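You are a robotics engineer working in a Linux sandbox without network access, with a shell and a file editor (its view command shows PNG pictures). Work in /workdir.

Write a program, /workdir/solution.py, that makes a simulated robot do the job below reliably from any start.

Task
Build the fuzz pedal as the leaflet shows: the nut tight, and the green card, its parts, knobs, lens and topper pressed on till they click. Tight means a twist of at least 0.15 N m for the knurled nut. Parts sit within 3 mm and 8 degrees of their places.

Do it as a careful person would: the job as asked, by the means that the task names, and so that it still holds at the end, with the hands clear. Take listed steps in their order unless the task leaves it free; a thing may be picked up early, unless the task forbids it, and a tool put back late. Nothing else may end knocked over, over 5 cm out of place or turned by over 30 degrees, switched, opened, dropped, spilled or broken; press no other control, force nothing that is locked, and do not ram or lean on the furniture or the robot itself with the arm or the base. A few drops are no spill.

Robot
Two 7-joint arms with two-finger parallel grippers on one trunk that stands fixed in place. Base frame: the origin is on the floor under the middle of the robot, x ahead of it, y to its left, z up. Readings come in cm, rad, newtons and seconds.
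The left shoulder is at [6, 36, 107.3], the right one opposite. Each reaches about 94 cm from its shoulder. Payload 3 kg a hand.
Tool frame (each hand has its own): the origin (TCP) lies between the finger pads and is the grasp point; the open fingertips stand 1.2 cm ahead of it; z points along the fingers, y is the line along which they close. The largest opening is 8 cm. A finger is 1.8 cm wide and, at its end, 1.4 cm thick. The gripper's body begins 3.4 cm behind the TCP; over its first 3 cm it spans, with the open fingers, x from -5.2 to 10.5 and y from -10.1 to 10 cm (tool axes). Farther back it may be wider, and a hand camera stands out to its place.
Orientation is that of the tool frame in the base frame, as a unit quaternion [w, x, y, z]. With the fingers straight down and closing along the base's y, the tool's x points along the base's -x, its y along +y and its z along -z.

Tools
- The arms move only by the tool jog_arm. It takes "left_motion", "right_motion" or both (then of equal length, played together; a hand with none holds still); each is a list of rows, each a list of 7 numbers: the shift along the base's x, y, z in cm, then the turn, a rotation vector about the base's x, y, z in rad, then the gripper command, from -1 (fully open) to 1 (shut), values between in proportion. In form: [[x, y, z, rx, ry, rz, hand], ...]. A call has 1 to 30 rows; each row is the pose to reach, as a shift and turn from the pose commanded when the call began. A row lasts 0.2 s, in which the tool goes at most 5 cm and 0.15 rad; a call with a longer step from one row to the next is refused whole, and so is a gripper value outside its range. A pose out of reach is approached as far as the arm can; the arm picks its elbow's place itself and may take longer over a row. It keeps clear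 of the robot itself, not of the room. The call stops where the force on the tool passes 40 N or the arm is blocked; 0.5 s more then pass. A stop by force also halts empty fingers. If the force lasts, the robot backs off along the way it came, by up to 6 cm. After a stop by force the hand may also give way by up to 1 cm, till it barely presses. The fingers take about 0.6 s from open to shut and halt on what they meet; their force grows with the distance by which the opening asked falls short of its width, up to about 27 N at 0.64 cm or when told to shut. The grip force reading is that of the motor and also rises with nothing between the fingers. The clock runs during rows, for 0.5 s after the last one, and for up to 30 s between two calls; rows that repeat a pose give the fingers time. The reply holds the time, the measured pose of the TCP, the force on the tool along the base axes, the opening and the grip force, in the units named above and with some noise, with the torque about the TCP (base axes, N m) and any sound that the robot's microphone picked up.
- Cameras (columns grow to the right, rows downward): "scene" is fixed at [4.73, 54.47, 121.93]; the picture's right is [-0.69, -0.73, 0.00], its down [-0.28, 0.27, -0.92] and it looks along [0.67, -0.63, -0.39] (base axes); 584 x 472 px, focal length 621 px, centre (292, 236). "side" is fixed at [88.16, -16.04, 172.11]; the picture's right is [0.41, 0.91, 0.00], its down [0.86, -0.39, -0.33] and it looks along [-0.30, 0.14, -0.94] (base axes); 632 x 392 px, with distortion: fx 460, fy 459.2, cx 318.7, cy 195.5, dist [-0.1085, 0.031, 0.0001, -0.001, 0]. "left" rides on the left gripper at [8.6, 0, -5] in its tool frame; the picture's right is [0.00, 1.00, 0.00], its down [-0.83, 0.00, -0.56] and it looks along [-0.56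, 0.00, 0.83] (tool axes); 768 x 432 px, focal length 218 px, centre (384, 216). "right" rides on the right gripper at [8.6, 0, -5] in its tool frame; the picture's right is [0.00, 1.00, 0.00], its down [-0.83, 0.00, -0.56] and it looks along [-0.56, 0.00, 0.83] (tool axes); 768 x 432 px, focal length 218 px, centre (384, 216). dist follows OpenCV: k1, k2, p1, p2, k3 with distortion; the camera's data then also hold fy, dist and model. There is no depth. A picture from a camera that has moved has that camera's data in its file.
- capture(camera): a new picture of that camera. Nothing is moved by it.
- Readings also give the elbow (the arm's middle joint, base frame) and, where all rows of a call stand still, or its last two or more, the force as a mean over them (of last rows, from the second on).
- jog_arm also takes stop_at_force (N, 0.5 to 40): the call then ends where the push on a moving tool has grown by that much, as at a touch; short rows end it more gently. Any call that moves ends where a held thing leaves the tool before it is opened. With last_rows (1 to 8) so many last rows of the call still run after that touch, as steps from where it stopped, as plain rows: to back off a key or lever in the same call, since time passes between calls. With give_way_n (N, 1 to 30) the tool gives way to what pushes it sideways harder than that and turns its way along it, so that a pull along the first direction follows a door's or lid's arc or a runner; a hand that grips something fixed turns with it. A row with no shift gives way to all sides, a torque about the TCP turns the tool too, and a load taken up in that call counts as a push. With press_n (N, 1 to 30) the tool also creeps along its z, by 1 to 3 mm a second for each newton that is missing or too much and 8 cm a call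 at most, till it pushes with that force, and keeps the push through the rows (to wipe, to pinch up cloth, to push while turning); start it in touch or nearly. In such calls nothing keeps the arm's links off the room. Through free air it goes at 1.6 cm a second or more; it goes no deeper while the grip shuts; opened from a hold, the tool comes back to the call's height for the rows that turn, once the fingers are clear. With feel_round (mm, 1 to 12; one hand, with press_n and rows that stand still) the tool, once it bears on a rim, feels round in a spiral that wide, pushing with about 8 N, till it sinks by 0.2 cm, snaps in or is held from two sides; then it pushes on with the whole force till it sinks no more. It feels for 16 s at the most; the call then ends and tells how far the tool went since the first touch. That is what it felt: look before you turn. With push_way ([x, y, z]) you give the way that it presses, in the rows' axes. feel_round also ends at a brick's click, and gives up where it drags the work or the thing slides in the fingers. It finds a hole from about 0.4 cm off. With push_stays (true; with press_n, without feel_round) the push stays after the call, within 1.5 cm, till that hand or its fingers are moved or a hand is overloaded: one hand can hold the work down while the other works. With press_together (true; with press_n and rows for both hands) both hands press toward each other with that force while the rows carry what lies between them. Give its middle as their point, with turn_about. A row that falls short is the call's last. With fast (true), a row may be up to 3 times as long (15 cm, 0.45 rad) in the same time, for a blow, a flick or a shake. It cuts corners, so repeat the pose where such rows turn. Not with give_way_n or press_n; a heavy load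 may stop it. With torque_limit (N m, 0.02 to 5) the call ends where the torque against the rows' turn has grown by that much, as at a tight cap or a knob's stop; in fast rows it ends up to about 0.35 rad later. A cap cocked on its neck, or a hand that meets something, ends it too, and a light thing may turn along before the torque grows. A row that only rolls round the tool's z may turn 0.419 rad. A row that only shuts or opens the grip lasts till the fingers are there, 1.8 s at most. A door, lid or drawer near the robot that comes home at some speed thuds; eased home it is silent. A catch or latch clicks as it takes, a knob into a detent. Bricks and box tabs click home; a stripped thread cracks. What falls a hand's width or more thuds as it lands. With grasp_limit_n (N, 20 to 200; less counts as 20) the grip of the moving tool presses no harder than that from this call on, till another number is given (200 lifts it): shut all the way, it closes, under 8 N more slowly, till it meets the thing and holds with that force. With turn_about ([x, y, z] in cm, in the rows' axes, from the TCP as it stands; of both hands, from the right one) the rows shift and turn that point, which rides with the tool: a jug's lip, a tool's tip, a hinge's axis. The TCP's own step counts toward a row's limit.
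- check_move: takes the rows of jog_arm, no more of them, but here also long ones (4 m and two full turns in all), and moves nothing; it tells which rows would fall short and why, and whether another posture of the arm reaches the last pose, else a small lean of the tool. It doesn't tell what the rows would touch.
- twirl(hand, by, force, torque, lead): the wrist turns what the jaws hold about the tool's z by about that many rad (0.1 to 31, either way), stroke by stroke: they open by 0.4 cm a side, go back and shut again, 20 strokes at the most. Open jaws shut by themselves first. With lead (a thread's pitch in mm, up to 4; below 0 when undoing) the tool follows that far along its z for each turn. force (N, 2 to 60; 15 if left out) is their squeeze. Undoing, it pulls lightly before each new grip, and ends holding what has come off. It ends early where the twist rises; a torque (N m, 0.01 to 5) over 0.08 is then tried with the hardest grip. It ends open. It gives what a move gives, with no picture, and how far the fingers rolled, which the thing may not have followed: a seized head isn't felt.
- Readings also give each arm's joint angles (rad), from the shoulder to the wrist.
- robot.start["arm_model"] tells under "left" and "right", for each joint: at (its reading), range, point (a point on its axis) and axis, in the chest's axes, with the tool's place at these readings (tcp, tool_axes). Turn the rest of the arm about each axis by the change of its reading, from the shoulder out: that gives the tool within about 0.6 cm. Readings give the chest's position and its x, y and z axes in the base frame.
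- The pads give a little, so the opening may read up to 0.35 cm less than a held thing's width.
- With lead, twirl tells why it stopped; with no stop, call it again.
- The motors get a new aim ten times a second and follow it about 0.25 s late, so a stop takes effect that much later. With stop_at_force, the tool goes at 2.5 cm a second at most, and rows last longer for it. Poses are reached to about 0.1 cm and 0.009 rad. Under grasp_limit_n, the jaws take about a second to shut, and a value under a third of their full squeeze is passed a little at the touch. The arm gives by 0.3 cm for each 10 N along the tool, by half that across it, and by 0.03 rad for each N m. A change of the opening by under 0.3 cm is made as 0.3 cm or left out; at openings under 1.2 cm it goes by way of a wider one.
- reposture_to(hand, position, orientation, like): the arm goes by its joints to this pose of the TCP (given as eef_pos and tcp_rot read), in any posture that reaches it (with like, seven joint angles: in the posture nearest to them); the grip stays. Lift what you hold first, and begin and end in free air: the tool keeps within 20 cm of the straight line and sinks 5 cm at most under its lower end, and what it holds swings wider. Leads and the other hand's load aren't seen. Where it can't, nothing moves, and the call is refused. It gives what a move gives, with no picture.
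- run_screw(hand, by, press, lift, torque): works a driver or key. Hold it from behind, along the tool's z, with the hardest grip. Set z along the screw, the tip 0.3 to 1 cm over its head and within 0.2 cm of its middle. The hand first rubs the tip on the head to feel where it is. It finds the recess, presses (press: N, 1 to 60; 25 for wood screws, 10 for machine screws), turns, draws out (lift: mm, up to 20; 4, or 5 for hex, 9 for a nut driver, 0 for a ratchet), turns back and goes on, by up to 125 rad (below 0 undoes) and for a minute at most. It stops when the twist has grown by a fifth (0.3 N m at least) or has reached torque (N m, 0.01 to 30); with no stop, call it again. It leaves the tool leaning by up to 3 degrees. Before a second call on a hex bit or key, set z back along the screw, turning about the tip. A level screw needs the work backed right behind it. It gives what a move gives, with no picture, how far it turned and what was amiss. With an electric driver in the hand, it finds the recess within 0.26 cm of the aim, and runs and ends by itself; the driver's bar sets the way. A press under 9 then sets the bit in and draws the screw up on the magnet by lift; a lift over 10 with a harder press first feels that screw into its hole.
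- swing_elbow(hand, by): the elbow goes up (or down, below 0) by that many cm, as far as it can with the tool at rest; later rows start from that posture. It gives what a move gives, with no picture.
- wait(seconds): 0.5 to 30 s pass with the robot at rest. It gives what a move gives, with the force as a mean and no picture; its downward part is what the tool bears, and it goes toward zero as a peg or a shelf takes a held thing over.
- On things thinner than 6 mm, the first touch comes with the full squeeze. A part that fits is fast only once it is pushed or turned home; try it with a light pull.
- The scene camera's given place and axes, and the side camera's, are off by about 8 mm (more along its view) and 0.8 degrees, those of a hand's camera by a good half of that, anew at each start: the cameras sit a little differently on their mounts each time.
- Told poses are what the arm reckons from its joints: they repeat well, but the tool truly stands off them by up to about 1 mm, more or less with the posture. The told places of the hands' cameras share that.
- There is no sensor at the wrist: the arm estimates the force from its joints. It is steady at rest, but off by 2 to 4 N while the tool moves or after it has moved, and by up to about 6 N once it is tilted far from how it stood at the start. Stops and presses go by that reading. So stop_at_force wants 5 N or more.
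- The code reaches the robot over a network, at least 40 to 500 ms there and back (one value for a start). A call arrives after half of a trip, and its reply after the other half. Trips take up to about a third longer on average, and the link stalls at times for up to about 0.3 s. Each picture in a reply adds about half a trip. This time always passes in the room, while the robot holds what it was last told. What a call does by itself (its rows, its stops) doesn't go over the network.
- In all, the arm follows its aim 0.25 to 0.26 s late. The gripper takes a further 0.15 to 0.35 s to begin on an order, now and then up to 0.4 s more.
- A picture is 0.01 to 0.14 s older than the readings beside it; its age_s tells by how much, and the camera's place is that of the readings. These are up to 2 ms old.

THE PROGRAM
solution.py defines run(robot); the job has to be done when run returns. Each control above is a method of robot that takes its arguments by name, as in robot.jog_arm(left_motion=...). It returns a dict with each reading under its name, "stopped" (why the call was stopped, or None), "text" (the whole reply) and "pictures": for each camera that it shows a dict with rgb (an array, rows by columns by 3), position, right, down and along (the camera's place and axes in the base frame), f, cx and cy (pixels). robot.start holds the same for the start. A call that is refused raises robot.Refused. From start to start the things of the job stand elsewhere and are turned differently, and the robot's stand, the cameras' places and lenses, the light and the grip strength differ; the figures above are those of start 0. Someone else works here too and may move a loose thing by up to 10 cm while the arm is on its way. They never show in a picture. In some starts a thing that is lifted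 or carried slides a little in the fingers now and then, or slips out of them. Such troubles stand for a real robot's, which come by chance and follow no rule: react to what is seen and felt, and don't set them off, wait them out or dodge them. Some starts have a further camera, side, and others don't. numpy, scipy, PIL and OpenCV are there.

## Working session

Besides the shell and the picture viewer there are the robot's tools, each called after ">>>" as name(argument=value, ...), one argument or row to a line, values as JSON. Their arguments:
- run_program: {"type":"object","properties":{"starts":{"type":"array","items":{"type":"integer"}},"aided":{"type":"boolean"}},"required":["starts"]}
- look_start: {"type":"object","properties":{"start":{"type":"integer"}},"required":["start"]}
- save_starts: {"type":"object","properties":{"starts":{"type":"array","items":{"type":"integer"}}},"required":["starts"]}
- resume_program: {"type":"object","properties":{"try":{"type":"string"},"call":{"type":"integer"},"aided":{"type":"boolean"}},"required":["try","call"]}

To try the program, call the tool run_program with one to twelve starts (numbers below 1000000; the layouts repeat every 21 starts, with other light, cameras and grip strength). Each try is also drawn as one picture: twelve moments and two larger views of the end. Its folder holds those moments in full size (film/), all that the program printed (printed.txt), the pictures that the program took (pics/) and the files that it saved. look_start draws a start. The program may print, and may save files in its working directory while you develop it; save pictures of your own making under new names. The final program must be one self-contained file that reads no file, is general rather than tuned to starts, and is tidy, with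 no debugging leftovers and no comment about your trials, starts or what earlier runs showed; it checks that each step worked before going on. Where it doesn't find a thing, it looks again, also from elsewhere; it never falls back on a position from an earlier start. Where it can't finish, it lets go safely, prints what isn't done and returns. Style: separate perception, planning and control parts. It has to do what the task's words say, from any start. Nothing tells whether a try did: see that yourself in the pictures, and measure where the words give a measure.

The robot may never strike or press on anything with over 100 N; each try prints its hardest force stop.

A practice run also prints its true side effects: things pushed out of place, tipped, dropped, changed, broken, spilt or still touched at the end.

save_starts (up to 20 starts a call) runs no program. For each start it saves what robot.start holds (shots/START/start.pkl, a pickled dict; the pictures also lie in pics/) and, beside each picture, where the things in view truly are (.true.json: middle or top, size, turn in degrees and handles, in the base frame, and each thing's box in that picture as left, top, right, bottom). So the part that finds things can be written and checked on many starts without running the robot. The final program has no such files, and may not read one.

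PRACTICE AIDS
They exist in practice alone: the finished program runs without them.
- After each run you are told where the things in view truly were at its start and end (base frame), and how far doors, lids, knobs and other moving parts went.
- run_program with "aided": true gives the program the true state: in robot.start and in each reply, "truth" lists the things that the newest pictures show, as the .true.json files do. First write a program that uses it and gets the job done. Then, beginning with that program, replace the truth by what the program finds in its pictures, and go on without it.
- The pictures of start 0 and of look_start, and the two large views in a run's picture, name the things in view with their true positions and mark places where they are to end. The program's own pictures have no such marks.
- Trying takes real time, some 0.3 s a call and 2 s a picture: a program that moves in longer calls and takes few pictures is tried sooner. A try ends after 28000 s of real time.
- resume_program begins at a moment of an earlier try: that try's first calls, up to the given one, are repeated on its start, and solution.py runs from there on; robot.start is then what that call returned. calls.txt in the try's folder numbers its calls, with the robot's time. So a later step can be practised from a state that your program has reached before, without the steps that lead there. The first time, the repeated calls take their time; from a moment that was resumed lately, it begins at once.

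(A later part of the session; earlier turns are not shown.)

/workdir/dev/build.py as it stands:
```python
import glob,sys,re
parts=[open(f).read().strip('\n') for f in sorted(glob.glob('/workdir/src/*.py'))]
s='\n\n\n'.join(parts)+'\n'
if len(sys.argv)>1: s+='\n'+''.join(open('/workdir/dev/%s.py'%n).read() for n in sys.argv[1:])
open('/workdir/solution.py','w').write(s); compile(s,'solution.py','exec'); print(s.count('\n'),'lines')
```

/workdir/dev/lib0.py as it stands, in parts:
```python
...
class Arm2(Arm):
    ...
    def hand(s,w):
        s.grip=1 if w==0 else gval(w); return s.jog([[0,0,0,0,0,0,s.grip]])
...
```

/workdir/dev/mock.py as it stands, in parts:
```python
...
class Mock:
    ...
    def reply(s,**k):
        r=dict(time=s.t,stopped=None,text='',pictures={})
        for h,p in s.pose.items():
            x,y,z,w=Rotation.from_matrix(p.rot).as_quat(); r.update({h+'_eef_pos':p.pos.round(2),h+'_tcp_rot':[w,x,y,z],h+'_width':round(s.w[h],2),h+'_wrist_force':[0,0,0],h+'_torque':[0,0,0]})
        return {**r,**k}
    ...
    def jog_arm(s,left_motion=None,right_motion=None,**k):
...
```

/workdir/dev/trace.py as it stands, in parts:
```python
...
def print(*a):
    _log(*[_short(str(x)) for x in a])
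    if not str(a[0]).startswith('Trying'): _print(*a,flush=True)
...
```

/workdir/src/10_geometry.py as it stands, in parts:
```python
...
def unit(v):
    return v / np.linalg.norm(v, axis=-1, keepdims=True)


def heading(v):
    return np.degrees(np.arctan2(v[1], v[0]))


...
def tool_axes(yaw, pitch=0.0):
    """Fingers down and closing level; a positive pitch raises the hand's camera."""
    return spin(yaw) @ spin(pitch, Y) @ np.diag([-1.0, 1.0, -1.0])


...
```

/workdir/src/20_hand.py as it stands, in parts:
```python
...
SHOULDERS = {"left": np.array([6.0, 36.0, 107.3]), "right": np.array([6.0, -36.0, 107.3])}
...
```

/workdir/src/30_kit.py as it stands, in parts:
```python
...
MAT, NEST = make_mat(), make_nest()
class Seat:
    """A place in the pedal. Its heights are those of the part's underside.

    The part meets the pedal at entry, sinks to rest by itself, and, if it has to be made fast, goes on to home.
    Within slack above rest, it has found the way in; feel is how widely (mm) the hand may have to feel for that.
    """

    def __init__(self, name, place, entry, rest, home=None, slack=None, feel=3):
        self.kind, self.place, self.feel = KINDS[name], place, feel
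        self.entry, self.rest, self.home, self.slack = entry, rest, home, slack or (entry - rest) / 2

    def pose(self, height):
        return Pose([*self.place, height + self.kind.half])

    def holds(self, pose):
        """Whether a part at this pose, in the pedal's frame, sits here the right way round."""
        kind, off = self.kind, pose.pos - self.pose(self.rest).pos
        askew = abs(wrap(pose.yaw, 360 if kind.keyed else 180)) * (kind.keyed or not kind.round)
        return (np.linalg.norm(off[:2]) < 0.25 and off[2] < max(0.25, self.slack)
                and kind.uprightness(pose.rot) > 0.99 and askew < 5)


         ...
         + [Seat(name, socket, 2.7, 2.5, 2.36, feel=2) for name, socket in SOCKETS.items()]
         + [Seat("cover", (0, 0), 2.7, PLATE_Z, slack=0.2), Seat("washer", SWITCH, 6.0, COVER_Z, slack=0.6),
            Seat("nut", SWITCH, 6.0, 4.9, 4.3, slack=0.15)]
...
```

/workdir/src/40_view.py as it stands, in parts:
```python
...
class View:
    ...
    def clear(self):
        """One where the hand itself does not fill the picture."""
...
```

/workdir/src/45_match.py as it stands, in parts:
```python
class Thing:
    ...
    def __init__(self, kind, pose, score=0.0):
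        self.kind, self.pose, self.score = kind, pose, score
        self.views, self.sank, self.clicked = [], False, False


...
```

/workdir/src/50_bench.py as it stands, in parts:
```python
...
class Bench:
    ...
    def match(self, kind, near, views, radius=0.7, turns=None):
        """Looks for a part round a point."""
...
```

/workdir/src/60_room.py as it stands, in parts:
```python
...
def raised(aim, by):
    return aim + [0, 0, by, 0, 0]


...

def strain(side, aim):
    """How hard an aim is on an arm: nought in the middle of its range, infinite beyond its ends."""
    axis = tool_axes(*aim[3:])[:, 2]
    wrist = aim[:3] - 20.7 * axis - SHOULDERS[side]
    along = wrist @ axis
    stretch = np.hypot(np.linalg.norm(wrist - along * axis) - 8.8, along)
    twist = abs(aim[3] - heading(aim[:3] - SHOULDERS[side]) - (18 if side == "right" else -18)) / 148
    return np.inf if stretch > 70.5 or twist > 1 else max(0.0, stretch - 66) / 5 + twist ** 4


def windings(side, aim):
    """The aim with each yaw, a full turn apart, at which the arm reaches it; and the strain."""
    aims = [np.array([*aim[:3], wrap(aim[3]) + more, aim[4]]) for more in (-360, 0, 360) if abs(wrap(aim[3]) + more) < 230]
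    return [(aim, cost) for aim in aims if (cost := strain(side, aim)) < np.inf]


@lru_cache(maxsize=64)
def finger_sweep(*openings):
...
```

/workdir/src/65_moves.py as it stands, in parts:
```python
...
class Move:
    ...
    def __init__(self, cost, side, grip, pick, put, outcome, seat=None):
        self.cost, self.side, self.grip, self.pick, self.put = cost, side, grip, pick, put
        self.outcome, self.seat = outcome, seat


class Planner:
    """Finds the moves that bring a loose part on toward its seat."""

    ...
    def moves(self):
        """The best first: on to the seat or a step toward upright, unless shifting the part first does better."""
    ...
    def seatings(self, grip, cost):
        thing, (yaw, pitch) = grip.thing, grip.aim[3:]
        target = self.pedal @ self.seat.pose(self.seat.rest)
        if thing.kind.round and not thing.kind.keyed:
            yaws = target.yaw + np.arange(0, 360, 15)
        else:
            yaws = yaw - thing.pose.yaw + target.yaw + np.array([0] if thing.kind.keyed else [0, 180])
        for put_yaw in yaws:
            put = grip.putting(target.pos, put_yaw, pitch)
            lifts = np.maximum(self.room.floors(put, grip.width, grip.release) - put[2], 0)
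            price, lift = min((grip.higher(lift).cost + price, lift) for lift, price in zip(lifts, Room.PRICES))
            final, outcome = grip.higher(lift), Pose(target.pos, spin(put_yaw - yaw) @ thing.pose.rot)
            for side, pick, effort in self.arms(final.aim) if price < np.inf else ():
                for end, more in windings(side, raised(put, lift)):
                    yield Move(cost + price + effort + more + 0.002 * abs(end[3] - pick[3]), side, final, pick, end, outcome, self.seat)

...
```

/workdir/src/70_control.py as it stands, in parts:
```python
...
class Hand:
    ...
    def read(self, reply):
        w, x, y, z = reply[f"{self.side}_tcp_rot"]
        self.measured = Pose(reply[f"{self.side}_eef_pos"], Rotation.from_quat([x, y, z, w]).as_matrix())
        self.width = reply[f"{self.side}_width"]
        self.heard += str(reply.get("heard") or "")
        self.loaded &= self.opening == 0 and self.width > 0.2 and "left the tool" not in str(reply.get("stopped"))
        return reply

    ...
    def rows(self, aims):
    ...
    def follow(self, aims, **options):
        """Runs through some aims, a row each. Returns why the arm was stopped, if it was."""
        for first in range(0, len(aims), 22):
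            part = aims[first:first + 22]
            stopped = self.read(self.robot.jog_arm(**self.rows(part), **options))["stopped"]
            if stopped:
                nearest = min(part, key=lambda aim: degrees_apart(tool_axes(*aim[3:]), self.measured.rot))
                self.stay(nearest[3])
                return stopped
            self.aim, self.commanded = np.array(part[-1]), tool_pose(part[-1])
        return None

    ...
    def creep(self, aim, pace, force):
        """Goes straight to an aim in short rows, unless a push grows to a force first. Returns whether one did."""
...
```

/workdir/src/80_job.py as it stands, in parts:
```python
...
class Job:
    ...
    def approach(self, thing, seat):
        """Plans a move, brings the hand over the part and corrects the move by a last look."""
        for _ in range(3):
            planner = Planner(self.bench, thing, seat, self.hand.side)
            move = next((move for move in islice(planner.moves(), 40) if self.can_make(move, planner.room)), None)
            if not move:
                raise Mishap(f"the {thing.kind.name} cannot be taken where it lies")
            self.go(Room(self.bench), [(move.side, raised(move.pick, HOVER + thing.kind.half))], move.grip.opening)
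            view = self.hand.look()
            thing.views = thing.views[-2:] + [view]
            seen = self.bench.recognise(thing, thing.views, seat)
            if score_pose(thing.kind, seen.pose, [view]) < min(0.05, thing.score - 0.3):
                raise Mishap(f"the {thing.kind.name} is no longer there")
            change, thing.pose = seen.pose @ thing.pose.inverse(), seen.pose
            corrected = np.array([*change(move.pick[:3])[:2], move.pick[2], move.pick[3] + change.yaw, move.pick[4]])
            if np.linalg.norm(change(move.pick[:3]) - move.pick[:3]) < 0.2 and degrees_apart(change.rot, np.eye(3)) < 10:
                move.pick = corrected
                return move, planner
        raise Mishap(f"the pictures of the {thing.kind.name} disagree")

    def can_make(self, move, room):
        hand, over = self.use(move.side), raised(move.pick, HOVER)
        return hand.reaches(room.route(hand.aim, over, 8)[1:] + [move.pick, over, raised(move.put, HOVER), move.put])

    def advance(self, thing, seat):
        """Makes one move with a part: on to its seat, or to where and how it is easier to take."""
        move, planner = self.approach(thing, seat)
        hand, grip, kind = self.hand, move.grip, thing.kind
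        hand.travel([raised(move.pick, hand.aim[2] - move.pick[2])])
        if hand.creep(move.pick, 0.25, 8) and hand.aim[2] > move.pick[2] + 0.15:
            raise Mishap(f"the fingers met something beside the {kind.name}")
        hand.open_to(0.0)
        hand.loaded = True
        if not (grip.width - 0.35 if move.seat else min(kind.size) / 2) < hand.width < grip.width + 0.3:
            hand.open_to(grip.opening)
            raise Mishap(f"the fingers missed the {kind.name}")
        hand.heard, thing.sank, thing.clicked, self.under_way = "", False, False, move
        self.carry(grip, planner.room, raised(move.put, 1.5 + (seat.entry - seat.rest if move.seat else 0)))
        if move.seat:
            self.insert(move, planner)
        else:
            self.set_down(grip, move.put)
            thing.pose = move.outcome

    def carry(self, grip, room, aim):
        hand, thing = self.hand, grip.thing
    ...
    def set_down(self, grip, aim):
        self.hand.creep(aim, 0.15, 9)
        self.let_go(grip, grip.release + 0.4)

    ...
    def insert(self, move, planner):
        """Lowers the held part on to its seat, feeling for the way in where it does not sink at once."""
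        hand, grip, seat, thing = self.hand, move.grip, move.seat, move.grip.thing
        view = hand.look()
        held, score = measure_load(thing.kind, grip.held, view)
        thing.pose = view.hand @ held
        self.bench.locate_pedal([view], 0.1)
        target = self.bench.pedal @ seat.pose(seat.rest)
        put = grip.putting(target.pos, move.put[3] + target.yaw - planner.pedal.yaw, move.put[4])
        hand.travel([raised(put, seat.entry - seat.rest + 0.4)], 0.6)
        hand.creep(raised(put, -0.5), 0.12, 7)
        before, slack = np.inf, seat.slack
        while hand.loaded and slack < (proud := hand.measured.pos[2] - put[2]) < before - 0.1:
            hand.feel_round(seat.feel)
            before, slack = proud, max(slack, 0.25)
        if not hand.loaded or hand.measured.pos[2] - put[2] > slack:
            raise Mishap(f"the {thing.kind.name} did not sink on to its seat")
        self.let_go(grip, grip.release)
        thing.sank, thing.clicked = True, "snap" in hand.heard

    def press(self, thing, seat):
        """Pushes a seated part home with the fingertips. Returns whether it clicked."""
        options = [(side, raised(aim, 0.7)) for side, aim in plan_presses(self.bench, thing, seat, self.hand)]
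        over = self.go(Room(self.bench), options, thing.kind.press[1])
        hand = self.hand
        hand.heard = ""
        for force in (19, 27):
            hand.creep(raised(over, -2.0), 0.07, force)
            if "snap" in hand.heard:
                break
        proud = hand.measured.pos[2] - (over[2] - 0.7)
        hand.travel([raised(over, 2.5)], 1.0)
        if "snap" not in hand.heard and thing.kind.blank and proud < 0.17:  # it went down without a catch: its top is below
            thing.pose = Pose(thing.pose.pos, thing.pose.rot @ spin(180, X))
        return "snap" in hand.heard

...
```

```bash
cd /workdir && cat > dev/ed.py <<'EOF'
def sub(f,a,b):
    f=f if '/' in f else __import__('glob').glob(f'/workdir/src/{f}*')[0]
    s=open(f).read(); assert s.count(a)==1,(f,a[:80],s.count(a)); open(f,'w').write(s.replace(a,b))
def between(f,a,b,new):
    f=f if '/' in f else __import__('glob').glob(f'/workdir/src/{f}*')[0]
    s=open(f).read(); i=s.index(a); j=s.index(b,i) if b else len(s); open(f,'w').write(s[:i]+new+s[j:])
EOF
python3 - <<'EOF'
exec(open('/workdir/dev/ed.py').read())
between('60','def strain','def windings','''def strain(side, aim):
    """How hard an aim is on an arm: nought in the middle of its range, infinite beyond its ends."""
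    axis = tool_axes(*aim[3:])[:, 2]
    wrist = aim[:3] - 20.7 * axis - SHOULDERS[side]
    along = wrist @ axis
    stretch = np.hypot(np.linalg.norm(wrist - along * axis) - 8.8, along)
    twist = abs(aim[3] - heading(aim[:3] - SHOULDERS[side]) - (18 if side == "right" else -18)) / 148
    if stretch > 70.5 or twist > 1:
        return np.inf
    wrist -= 8.8 * unit(wrist - along * axis)
    out = np.linalg.norm(wrist[:2])
    forearm = np.arctan2(-wrist[2], out) + np.arccos((stretch ** 2 + 478) / (78.6 * stretch)) + 0.21
    bent_back = np.degrees(forearm - np.arctan2(-axis[2], axis[:2] @ wrist[:2] / out))
    return np.inf if bent_back > 26 else max(0.0, stretch - 66) / 5 + twist ** 4 + max(0.0, bent_back - 5) / 25


''')
sub('30','''Within slack above rest, it has found the way in; feel is how widely (mm) the hand may have to feel for that.
''','''Within slack above rest, it has found the way in; feel is how widely (mm) the hand may have to feel for that.
    A part too thin for the fingers to follow it all the way is let go at release.
''')
sub('30','home=None, slack=None, feel=3','home=None, slack=None, feel=3, release=None')
sub('30','''slack or (entry - rest) / 2
''','''slack or (entry - rest) / 2
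        self.release = release or rest
''')
sub('30','COVER_Z, slack=0.6)','COVER_Z, slack=0.6, release=4.3)')
sub('65','self.seat.pose(self.seat.rest)','self.seat.pose(self.seat.release)')
sub('80','''target = self.bench.pedal @ seat.pose(seat.rest)''','''target = self.bench.pedal @ seat.pose(seat.release)''')
sub('80','''raised(put, seat.entry - seat.rest + 0.4)''','''raised(put, seat.entry - seat.release + 0.4)''')
sub('80','''(seat.entry - seat.rest if move.seat''','''(seat.entry - seat.release if move.seat''')
sub('80','''        for force in (19, 27):
            hand.creep(raised(over, -2.0), 0.07, force)
            if "snap" in hand.heard:
                break
        proud = hand.measured.pos[2] - (over[2] - 0.7)
''','''        for force in (20, 27, 33):
            hand.creep(raised(over, -2.8), 0.07, force)
            proud = hand.measured.pos[2] - (over[2] - 0.7)
            if "snap" in hand.heard or force > 20 and proud < 0.12:
                break
''')
sub('70','''            stopped = self.read(self.robot.jog_arm(**self.rows(part), **options))["stopped"]
''','''            reply = self.read(self.robot.jog_arm(**self.rows(part), **options))
            stopped = reply["stopped"]
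            if "out of reach" in reply["text"] and np.linalg.norm(self.measured.pos - part[-1][:3]) > 0.25:
                stopped = stopped or "the arm fell short"
''')
sub('45',"self.views, self.sank, self.clicked = [], False, False","self.views, self.failures, self.sank, self.clicked = [], [], False, False")
sub('65','''        self.outcome, self.seat = outcome, seat
''','''        self.outcome, self.seat = outcome, seat

    def resembles(self, other):
        return self.side == other.side and np.all(np.abs(self.pick - other.pick) < [0.6, 0.6, 0.25, 10, 6])
''')
sub('80','''            move = next((move for move in islice(planner.moves(), 40) if self.can_make(move, planner.room)), None)
            if not move:
''','''            untried = (move for move in planner.moves() if not any(move.resembles(old) for old in thing.failures))
            move = next((move for move in islice(untried, 40) if self.can_make(move, planner.room)), None)
            if not move:
                thing.failures.clear()
''')
sub('80','''        hand, grip, kind = self.hand, move.grip, thing.kind
''','''        hand, grip, kind = self.hand, move.grip, thing.kind
        thing.failures.append(move)
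''')
sub('80','''            self.set_down(grip, move.put)
            thing.pose = move.outcome
''','''            self.set_down(grip, move.put)
            thing.pose = move.outcome
        thing.failures.remove(move)
''')
EOF
cat > tmp/x.py <<'EOF'
exec(open('/workdir/dev/src.py').read())
for a in([49.2,-24,77.6,1,-32],[54.2,-19,77.6,0,-32],[52.7,-18.3,77.7,53,-32],[42,-31,76.3,0,0],[42,-31,76.3,0,-15],[42,-31,76.3,0,-32],[60,-10,77,0,-32],[85,-10,77,0,0],[42,-36,100,0,-32]): print(a,round(strain('right',np.array(a,float)),2))
EOF
python3 tmp/x.py; grep -h "out of reach" runs/*/printed.txt | head -2 | cut -c1-250; timeout 500 python3 dev/t_plan.py 42 43 2>&1 | tail -12 | cut -c1-220
```

```text
[49.2, -24, 77.6, 1, -32] inf
[54.2, -19, 77.6, 0, -32] inf
[52.7, -18.3, 77.7, 53, -32] 0.75
[42, -31, 76.3, 0, 0] 0.0
[42, -31, 76.3, 0, -15] 0.72
[42, -31, 76.3, 0, -32] inf
[60, -10, 77, 0, -32] 0.46
[85, -10, 77, 0, 0] inf
[42, -36, 100, 0, -32] 0.0
batt down t 63.4 p [ 65.15 -10.39  85.3 ] F [-0.1 28.   9.4] w 2.59 g 35.0 | ['left hand out of reach, approached as far as the arm can: row 2 (row 2: the arm would meet the other arm; short by 0.5 cm and 0.0 rad)'] []
42 mat [64. -7.]
 spacer [11.4 33.6 -0.5] t90 mat l c2.6 d0.36 p0.0 w1.0+1.1 h(0.42,1.04) (11.3,33.6,0.65 17 -27)>(-3.1,-9.0,1.63 17 -27) 3.2s
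       mat l c2.4 d0.37 p0.0 w1.0+1.1 h(-0.41,1.17) (-3.6,-9.2,1.55 -163 51)>(-6.3,-8.1,1.79 -73 -32) 0.4s
       FIT l c0.4 d0.81 p0.0 w1.0+1.1 h(0.00,0.45) (-6.0,-9.0,1.40 -45 0)>(-5.6,-2.2,1.70 -45 0) 1.8s
 red ca [  3.6 -27.8   0.4] t90 mat r c1.1 d0.58 p0.0 w1.2+1.1 h(0.00,0.96) (3.6,-27.8,1.32 -24 0)>(-0.0,-21.0,1.36 -24 0) 2.5s
       mat r c2.1 d0.39 p0.0 w1.8+1.1 h(-0.31,1.47) (0.4,-20.1,1.55 66 51)>(-3.4,-11.4,1.73 66 -32) 0.4s
       FIT r c0.4 d0.82 p0.0 w1.8+1.1 h(-0.35,0.92) (-3.1,-10.8,1.52 66 0)>(0.3,-2.3,4.02 90 0) 0.1s 
  19s
43 mat [ 64. -12.] 
  11s
```

```bash
cd /workdir && cat > dev/sum.py <<'EOF'
import sys,glob,re,collections
for d in sorted(glob.glob(f'/workdir/runs/{sys.argv[1]}_start*'),key=lambda d:int(d.split('start')[-1])):
    try: L=open(d+'/trace.txt').read().split('\n')
    except OSError: print(d,'no trace'); continue
    out=[];cur='survey';ev=[];mv=''
    def flush():
        if ev or len(mv)>3: out.append(f"{cur}[{mv}]:"+'; '.join(f'{k}' + (f' x{n}' if n>1 else '') for k,n in collections.Counter(ev).items()))
    for l in L:
        m=re.match(r'\[(\d+)\] (.*)',l)
        if not m: continue
        n,t=m.groups()
        if t.startswith('====='): flush(); cur=''.join(t.split()[1:3])+'@'+n; ev=[];mv=''
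        elif t.startswith('mat '):
            x=t.split('missing')[1]
            if x.strip()!='[] low []': ev.append('missing'+re.sub(r' yaw\S+ t\S+','',x))
        elif t.startswith(' FIT'): mv+='F'
        elif t.startswith(' MAT'): mv+='m'
        elif t.startswith('Trying'): ev.append(t[14:60].replace('the ',''))
        elif t.startswith(' NOT'): ev.append('NOT')
        elif t.startswith(' sweep') and cur!='survey': ev.append('sweep')
        elif 'feel' in t[:16]: ev.append('feel')
        elif t.strip().startswith('short'): ev.append('short')
        elif t.strip().startswith('load') and 'TRUE' in t:
            e=eval(t.split('TRUE d')[1].split(' y')[0]); big='card' in cur
            if max(abs(x) for x in e[:2 if big else 3])>0.25: ev.append(f'SLIDE{e}@{n}')
        elif t.startswith(('Stopped','Traceback')): ev.append('**'+t[:60])
        elif t.startswith('END'): end=t+' n'+n
    flush(); print(d.split('_')[-1],'OK' if any('is built' in l for l in L) else 'FAIL',end[4:],'|',' | '.join(out))
EOF
python3 dev/sum.py 022; python3 dev/build.py trace && timeout 550 python3 dev/mock.py 43 | tail -1 | cut -c1-200; rm -f trace.txt
```

```text
start1 OK cpu85 t1361 n673 | 2spacer@93[FF]:held thing left tool; NOT | 3spacer@135[FF]:held thing left tool; NOT | 7yellow@264[mFmmmF]:
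start3 OK cpu82 t1524 n728 | 7yellow@259[mmFmmmF]: | 10washer@472[FF]:fingers missed washer.
start4 FAIL cpu78 t937 n611 | 7yellow@257[mmFmmmmmmmmmmmmmmmmmmmm]:fingers missed yellow capacitor. x19; **Stopped: the yellow capacitor would not go on. Not done: yel
1917 lines
Stopped: the card would not go on. Not done: card, red capacitor, yellow capacitor, chip, cover, washer, nut, knob, knob, knob, topper, lens.
```

```bash
cd /workdir && timeout 550 python3 dev/mock.py 43 >/dev/null; sed -n '/===== 5/,$p' trace.txt | head -8 | cut -c1-170; grep -n "Trying" trace.txt | head -2; cat dev/mock.py | head -60 | cut -c1-200; rm -f trace.txt
```

```text
# crude stand-in for the robot: flat-shaded pictures, parts that stick in the grip. Only for catching coding errors.
import sys,os; os.makedirs('/workdir/tmp/mock',exist_ok=True); os.chdir('/workdir/tmp/mock')
exec(open('/workdir/dev/t_plan.py').read().split("def show")[0])
_B=bench_of([f for f in RUNS if f[-10:-8]==sys.argv[1]][0]); _L=[(t.kind.name,t.pose.pos,t.pose.rot) for t in _B.loose]; _M=(_B.pedal.pos,_B.pedal.rot)
exec(compile(open('/workdir/solution.py').read(),'solution.py','exec'))
COL=dict(red=(200,30,30),orange=(220,110,30),yellow=(220,190,30),green=(30,140,60),blue=(30,70,120),black=(35,35,35),light=(215,215,210))
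class Mock:
    class Refused(Exception): pass
    def __init__(s):
        s.mat=Pose(*_M); s.things=[Thing(KINDS[n],Pose(p,r)) for n,p,r in _L]; s.t=0; s.held=None; s.rng=np.random.default_rng(0); s.turns=0
        s.pose={k:Pose(p,tool_axes(0)) for k,p in(('left',(60,11,107)),('right',(45,-30,100)))}; s.w=dict(left=8.,right=8.); s.start=s.reply()
    def reply(s,**k):
        r=dict(time=s.t,stopped=None,text='',pictures={})
        for h,p in s.pose.items():
            x,y,z,w=Rotation.from_matrix(p.rot).as_quat(); r.update({h+'_eef_pos':p.pos.round(2),h+'_tcp_rot':[w,x,y,z],h+'_width':round(s.w[h],2),h+'_wrist_force':[0,0,0],h+'_torque':[0,0,0]})
        return {**r,**k}
    def check_move(s,**k): return s.reply(text='every row is in reach')
    def twirl(s,hand,**k): s.turns+=1; s.w[hand]=3.4; return s.reply(stopped='rose to the torque' if s.turns>2 else None)
    def jog_arm(s,left_motion=None,right_motion=None,**k):
        h='left' if left_motion else 'right'; rows=np.array(left_motion or right_motion); p0=s.pose[h]; assert len(rows)<=30; s.t+=.2*len(rows)+.5; out={}
        for r in rows:
            p=Pose(p0.pos+r[:3],turn(r[3:6])@p0.rot); assert np.linalg.norm(p.pos-s.pose[h].pos)<5 and degrees_apart(p.rot,s.pose[h].rot)<8.6,'step'; s.pose[h]=p
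            w=4*(1-r[6]); assert 0<=w<=8
            if s.held: s.held[0].pose=p@s.held[1]
            if s.held and w>0:
                t=s.held[0]; s.held=None; q=s.mat.local(t.pose.pos); rot=levelled(t.kind,t.pose.rot); z=76-(t.kind.skin@rot[2]).min()
                for seat in SEATS:
                    if seat.kind is t.kind and np.linalg.norm(q[:2]-seat.place)<.3: z=76+seat.rest+t.kind.half
                t.pose=Pose([*t.pose.pos[:2],z],rot)
            if w==0 and not s.held and s.w[h]>0 and len(rows)==3:
                t=min(s.things,key=lambda t:np.linalg.norm(t.pose.pos-p(.6*Z)))
                if np.linalg.norm(t.pose.pos-p(.6*Z))<1.6: s.held=t,p.inverse()@t.pose; s.w[h]=np.ptp(t.kind.skin@s.held[1].rot[1])-.08
            if not s.held: s.w[h]=w
            if s.held and 'stop_at_force' not in k and s.rng.random()<float(os.environ.get('SLIP',0)):
                t=s.held[0]; s.held=None; s.w[h]=0; rot=levelled(t.kind,t.pose.rot); t.pose=Pose([*t.pose.pos[:2],76-(t.kind.skin@rot[2]).min()],rot); print('MOCK slip'); return s.reply(stopped='slipp
        if k.get('stop_at_force')==19: out['heard']='snap' if s.rng.random()<.8 else ''
        return s.reply(**out)
    def capture(s,camera):
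        e=s.pose[camera]@CAMERA_MOUNT; a=np.full((432,768,3),185,np.uint8); F=[]
        def P(x): q=e.local(x); return ((q[:,:2]/np.maximum(q[:,2:],.3)*218+[383.5,215.5])*16).astype(np.int32)
        for i,(sh,po,col) in enumerate([(MAT,s.mat,(70,100,150)),(NEST,s.mat,(120,100,70))]+[(t.kind.shape,t.pose,COL[t.kind.tint]) for t in s.things]):
            for j,c in enumerate(sh.corners):
                w=po(c); F.append((-99+i if i<2 and j==0 else w[:,2].max(),w,col if j==0 else (200,200,200)))
            if i>1:
                for tint,pr in s.things[i-2].kind.probes.items():
                    if tint not in(s.things[i-2].kind.tint,'navy'): F+=[(po(sh.corners[0])[:,2].max()+.01,po(q[:3]+.16*np.vstack([np.eye(3),-np.eye(3)])*(1-abs(q[3:]))),COL[tint]) for q in pr if (po.r
        for _,w,col in sorted(F,key=lambda f:f[0]):
            n=len(w)//2
            if len(w)>40 or np.ptp(w[:,1])>30:
                if np.ptp(w[:,1])>30:
                    for y in range(-33,33,3):
                        for x in range(-3,4):
                            q=s.mat(lifted(rectangle(3,3,3*x,y+1.5),0))
                            if e.local(q)[:,2].min()>.5: cv2.fillConvexPoly(a,P(q),col,cv2.LINE_8,4)
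                    continue
            if e.local(w)[:,2].min()<.5: continue
            cv2.fillConvexPoly(a,cv2.convexHull(P(w)),tuple(int(c*.72) for c in col) if len(w)>6 else col,cv2.LINE_AA,4)
            if len(w)>6: cv2.fillConvexPoly(a,cv2.convexHull(P(min(w[:n],w[n:],key=lambda q:np.linalg.norm(q.mean(0)-e.pos)))),col,cv2.LINE_AA,4)
        for u,v in [*[x for ed in FINGER_EDGES*[1,-1,1] for x in both_fingers(ed,s.w[camera])],BODY_EDGE]:
            q=P(s.pose[camera](np.array([u,v]))); cv2.line(a,q[0].tolist(),q[1].tolist(),(20,20,20),1,cv2.LINE_AA,4)sed: can't read trace.txt: No such file or directory
grep: trace.txt: No such file or directory
```

```bash
cd /workdir && sed -i "s/k.get('stop_at_force')==19/k.get('stop_at_force',0)>=19/" dev/mock.py && timeout 550 python3 dev/mock.py 43 | tail -1 | cut -c1-200
```

```text
The pedal is built.
```

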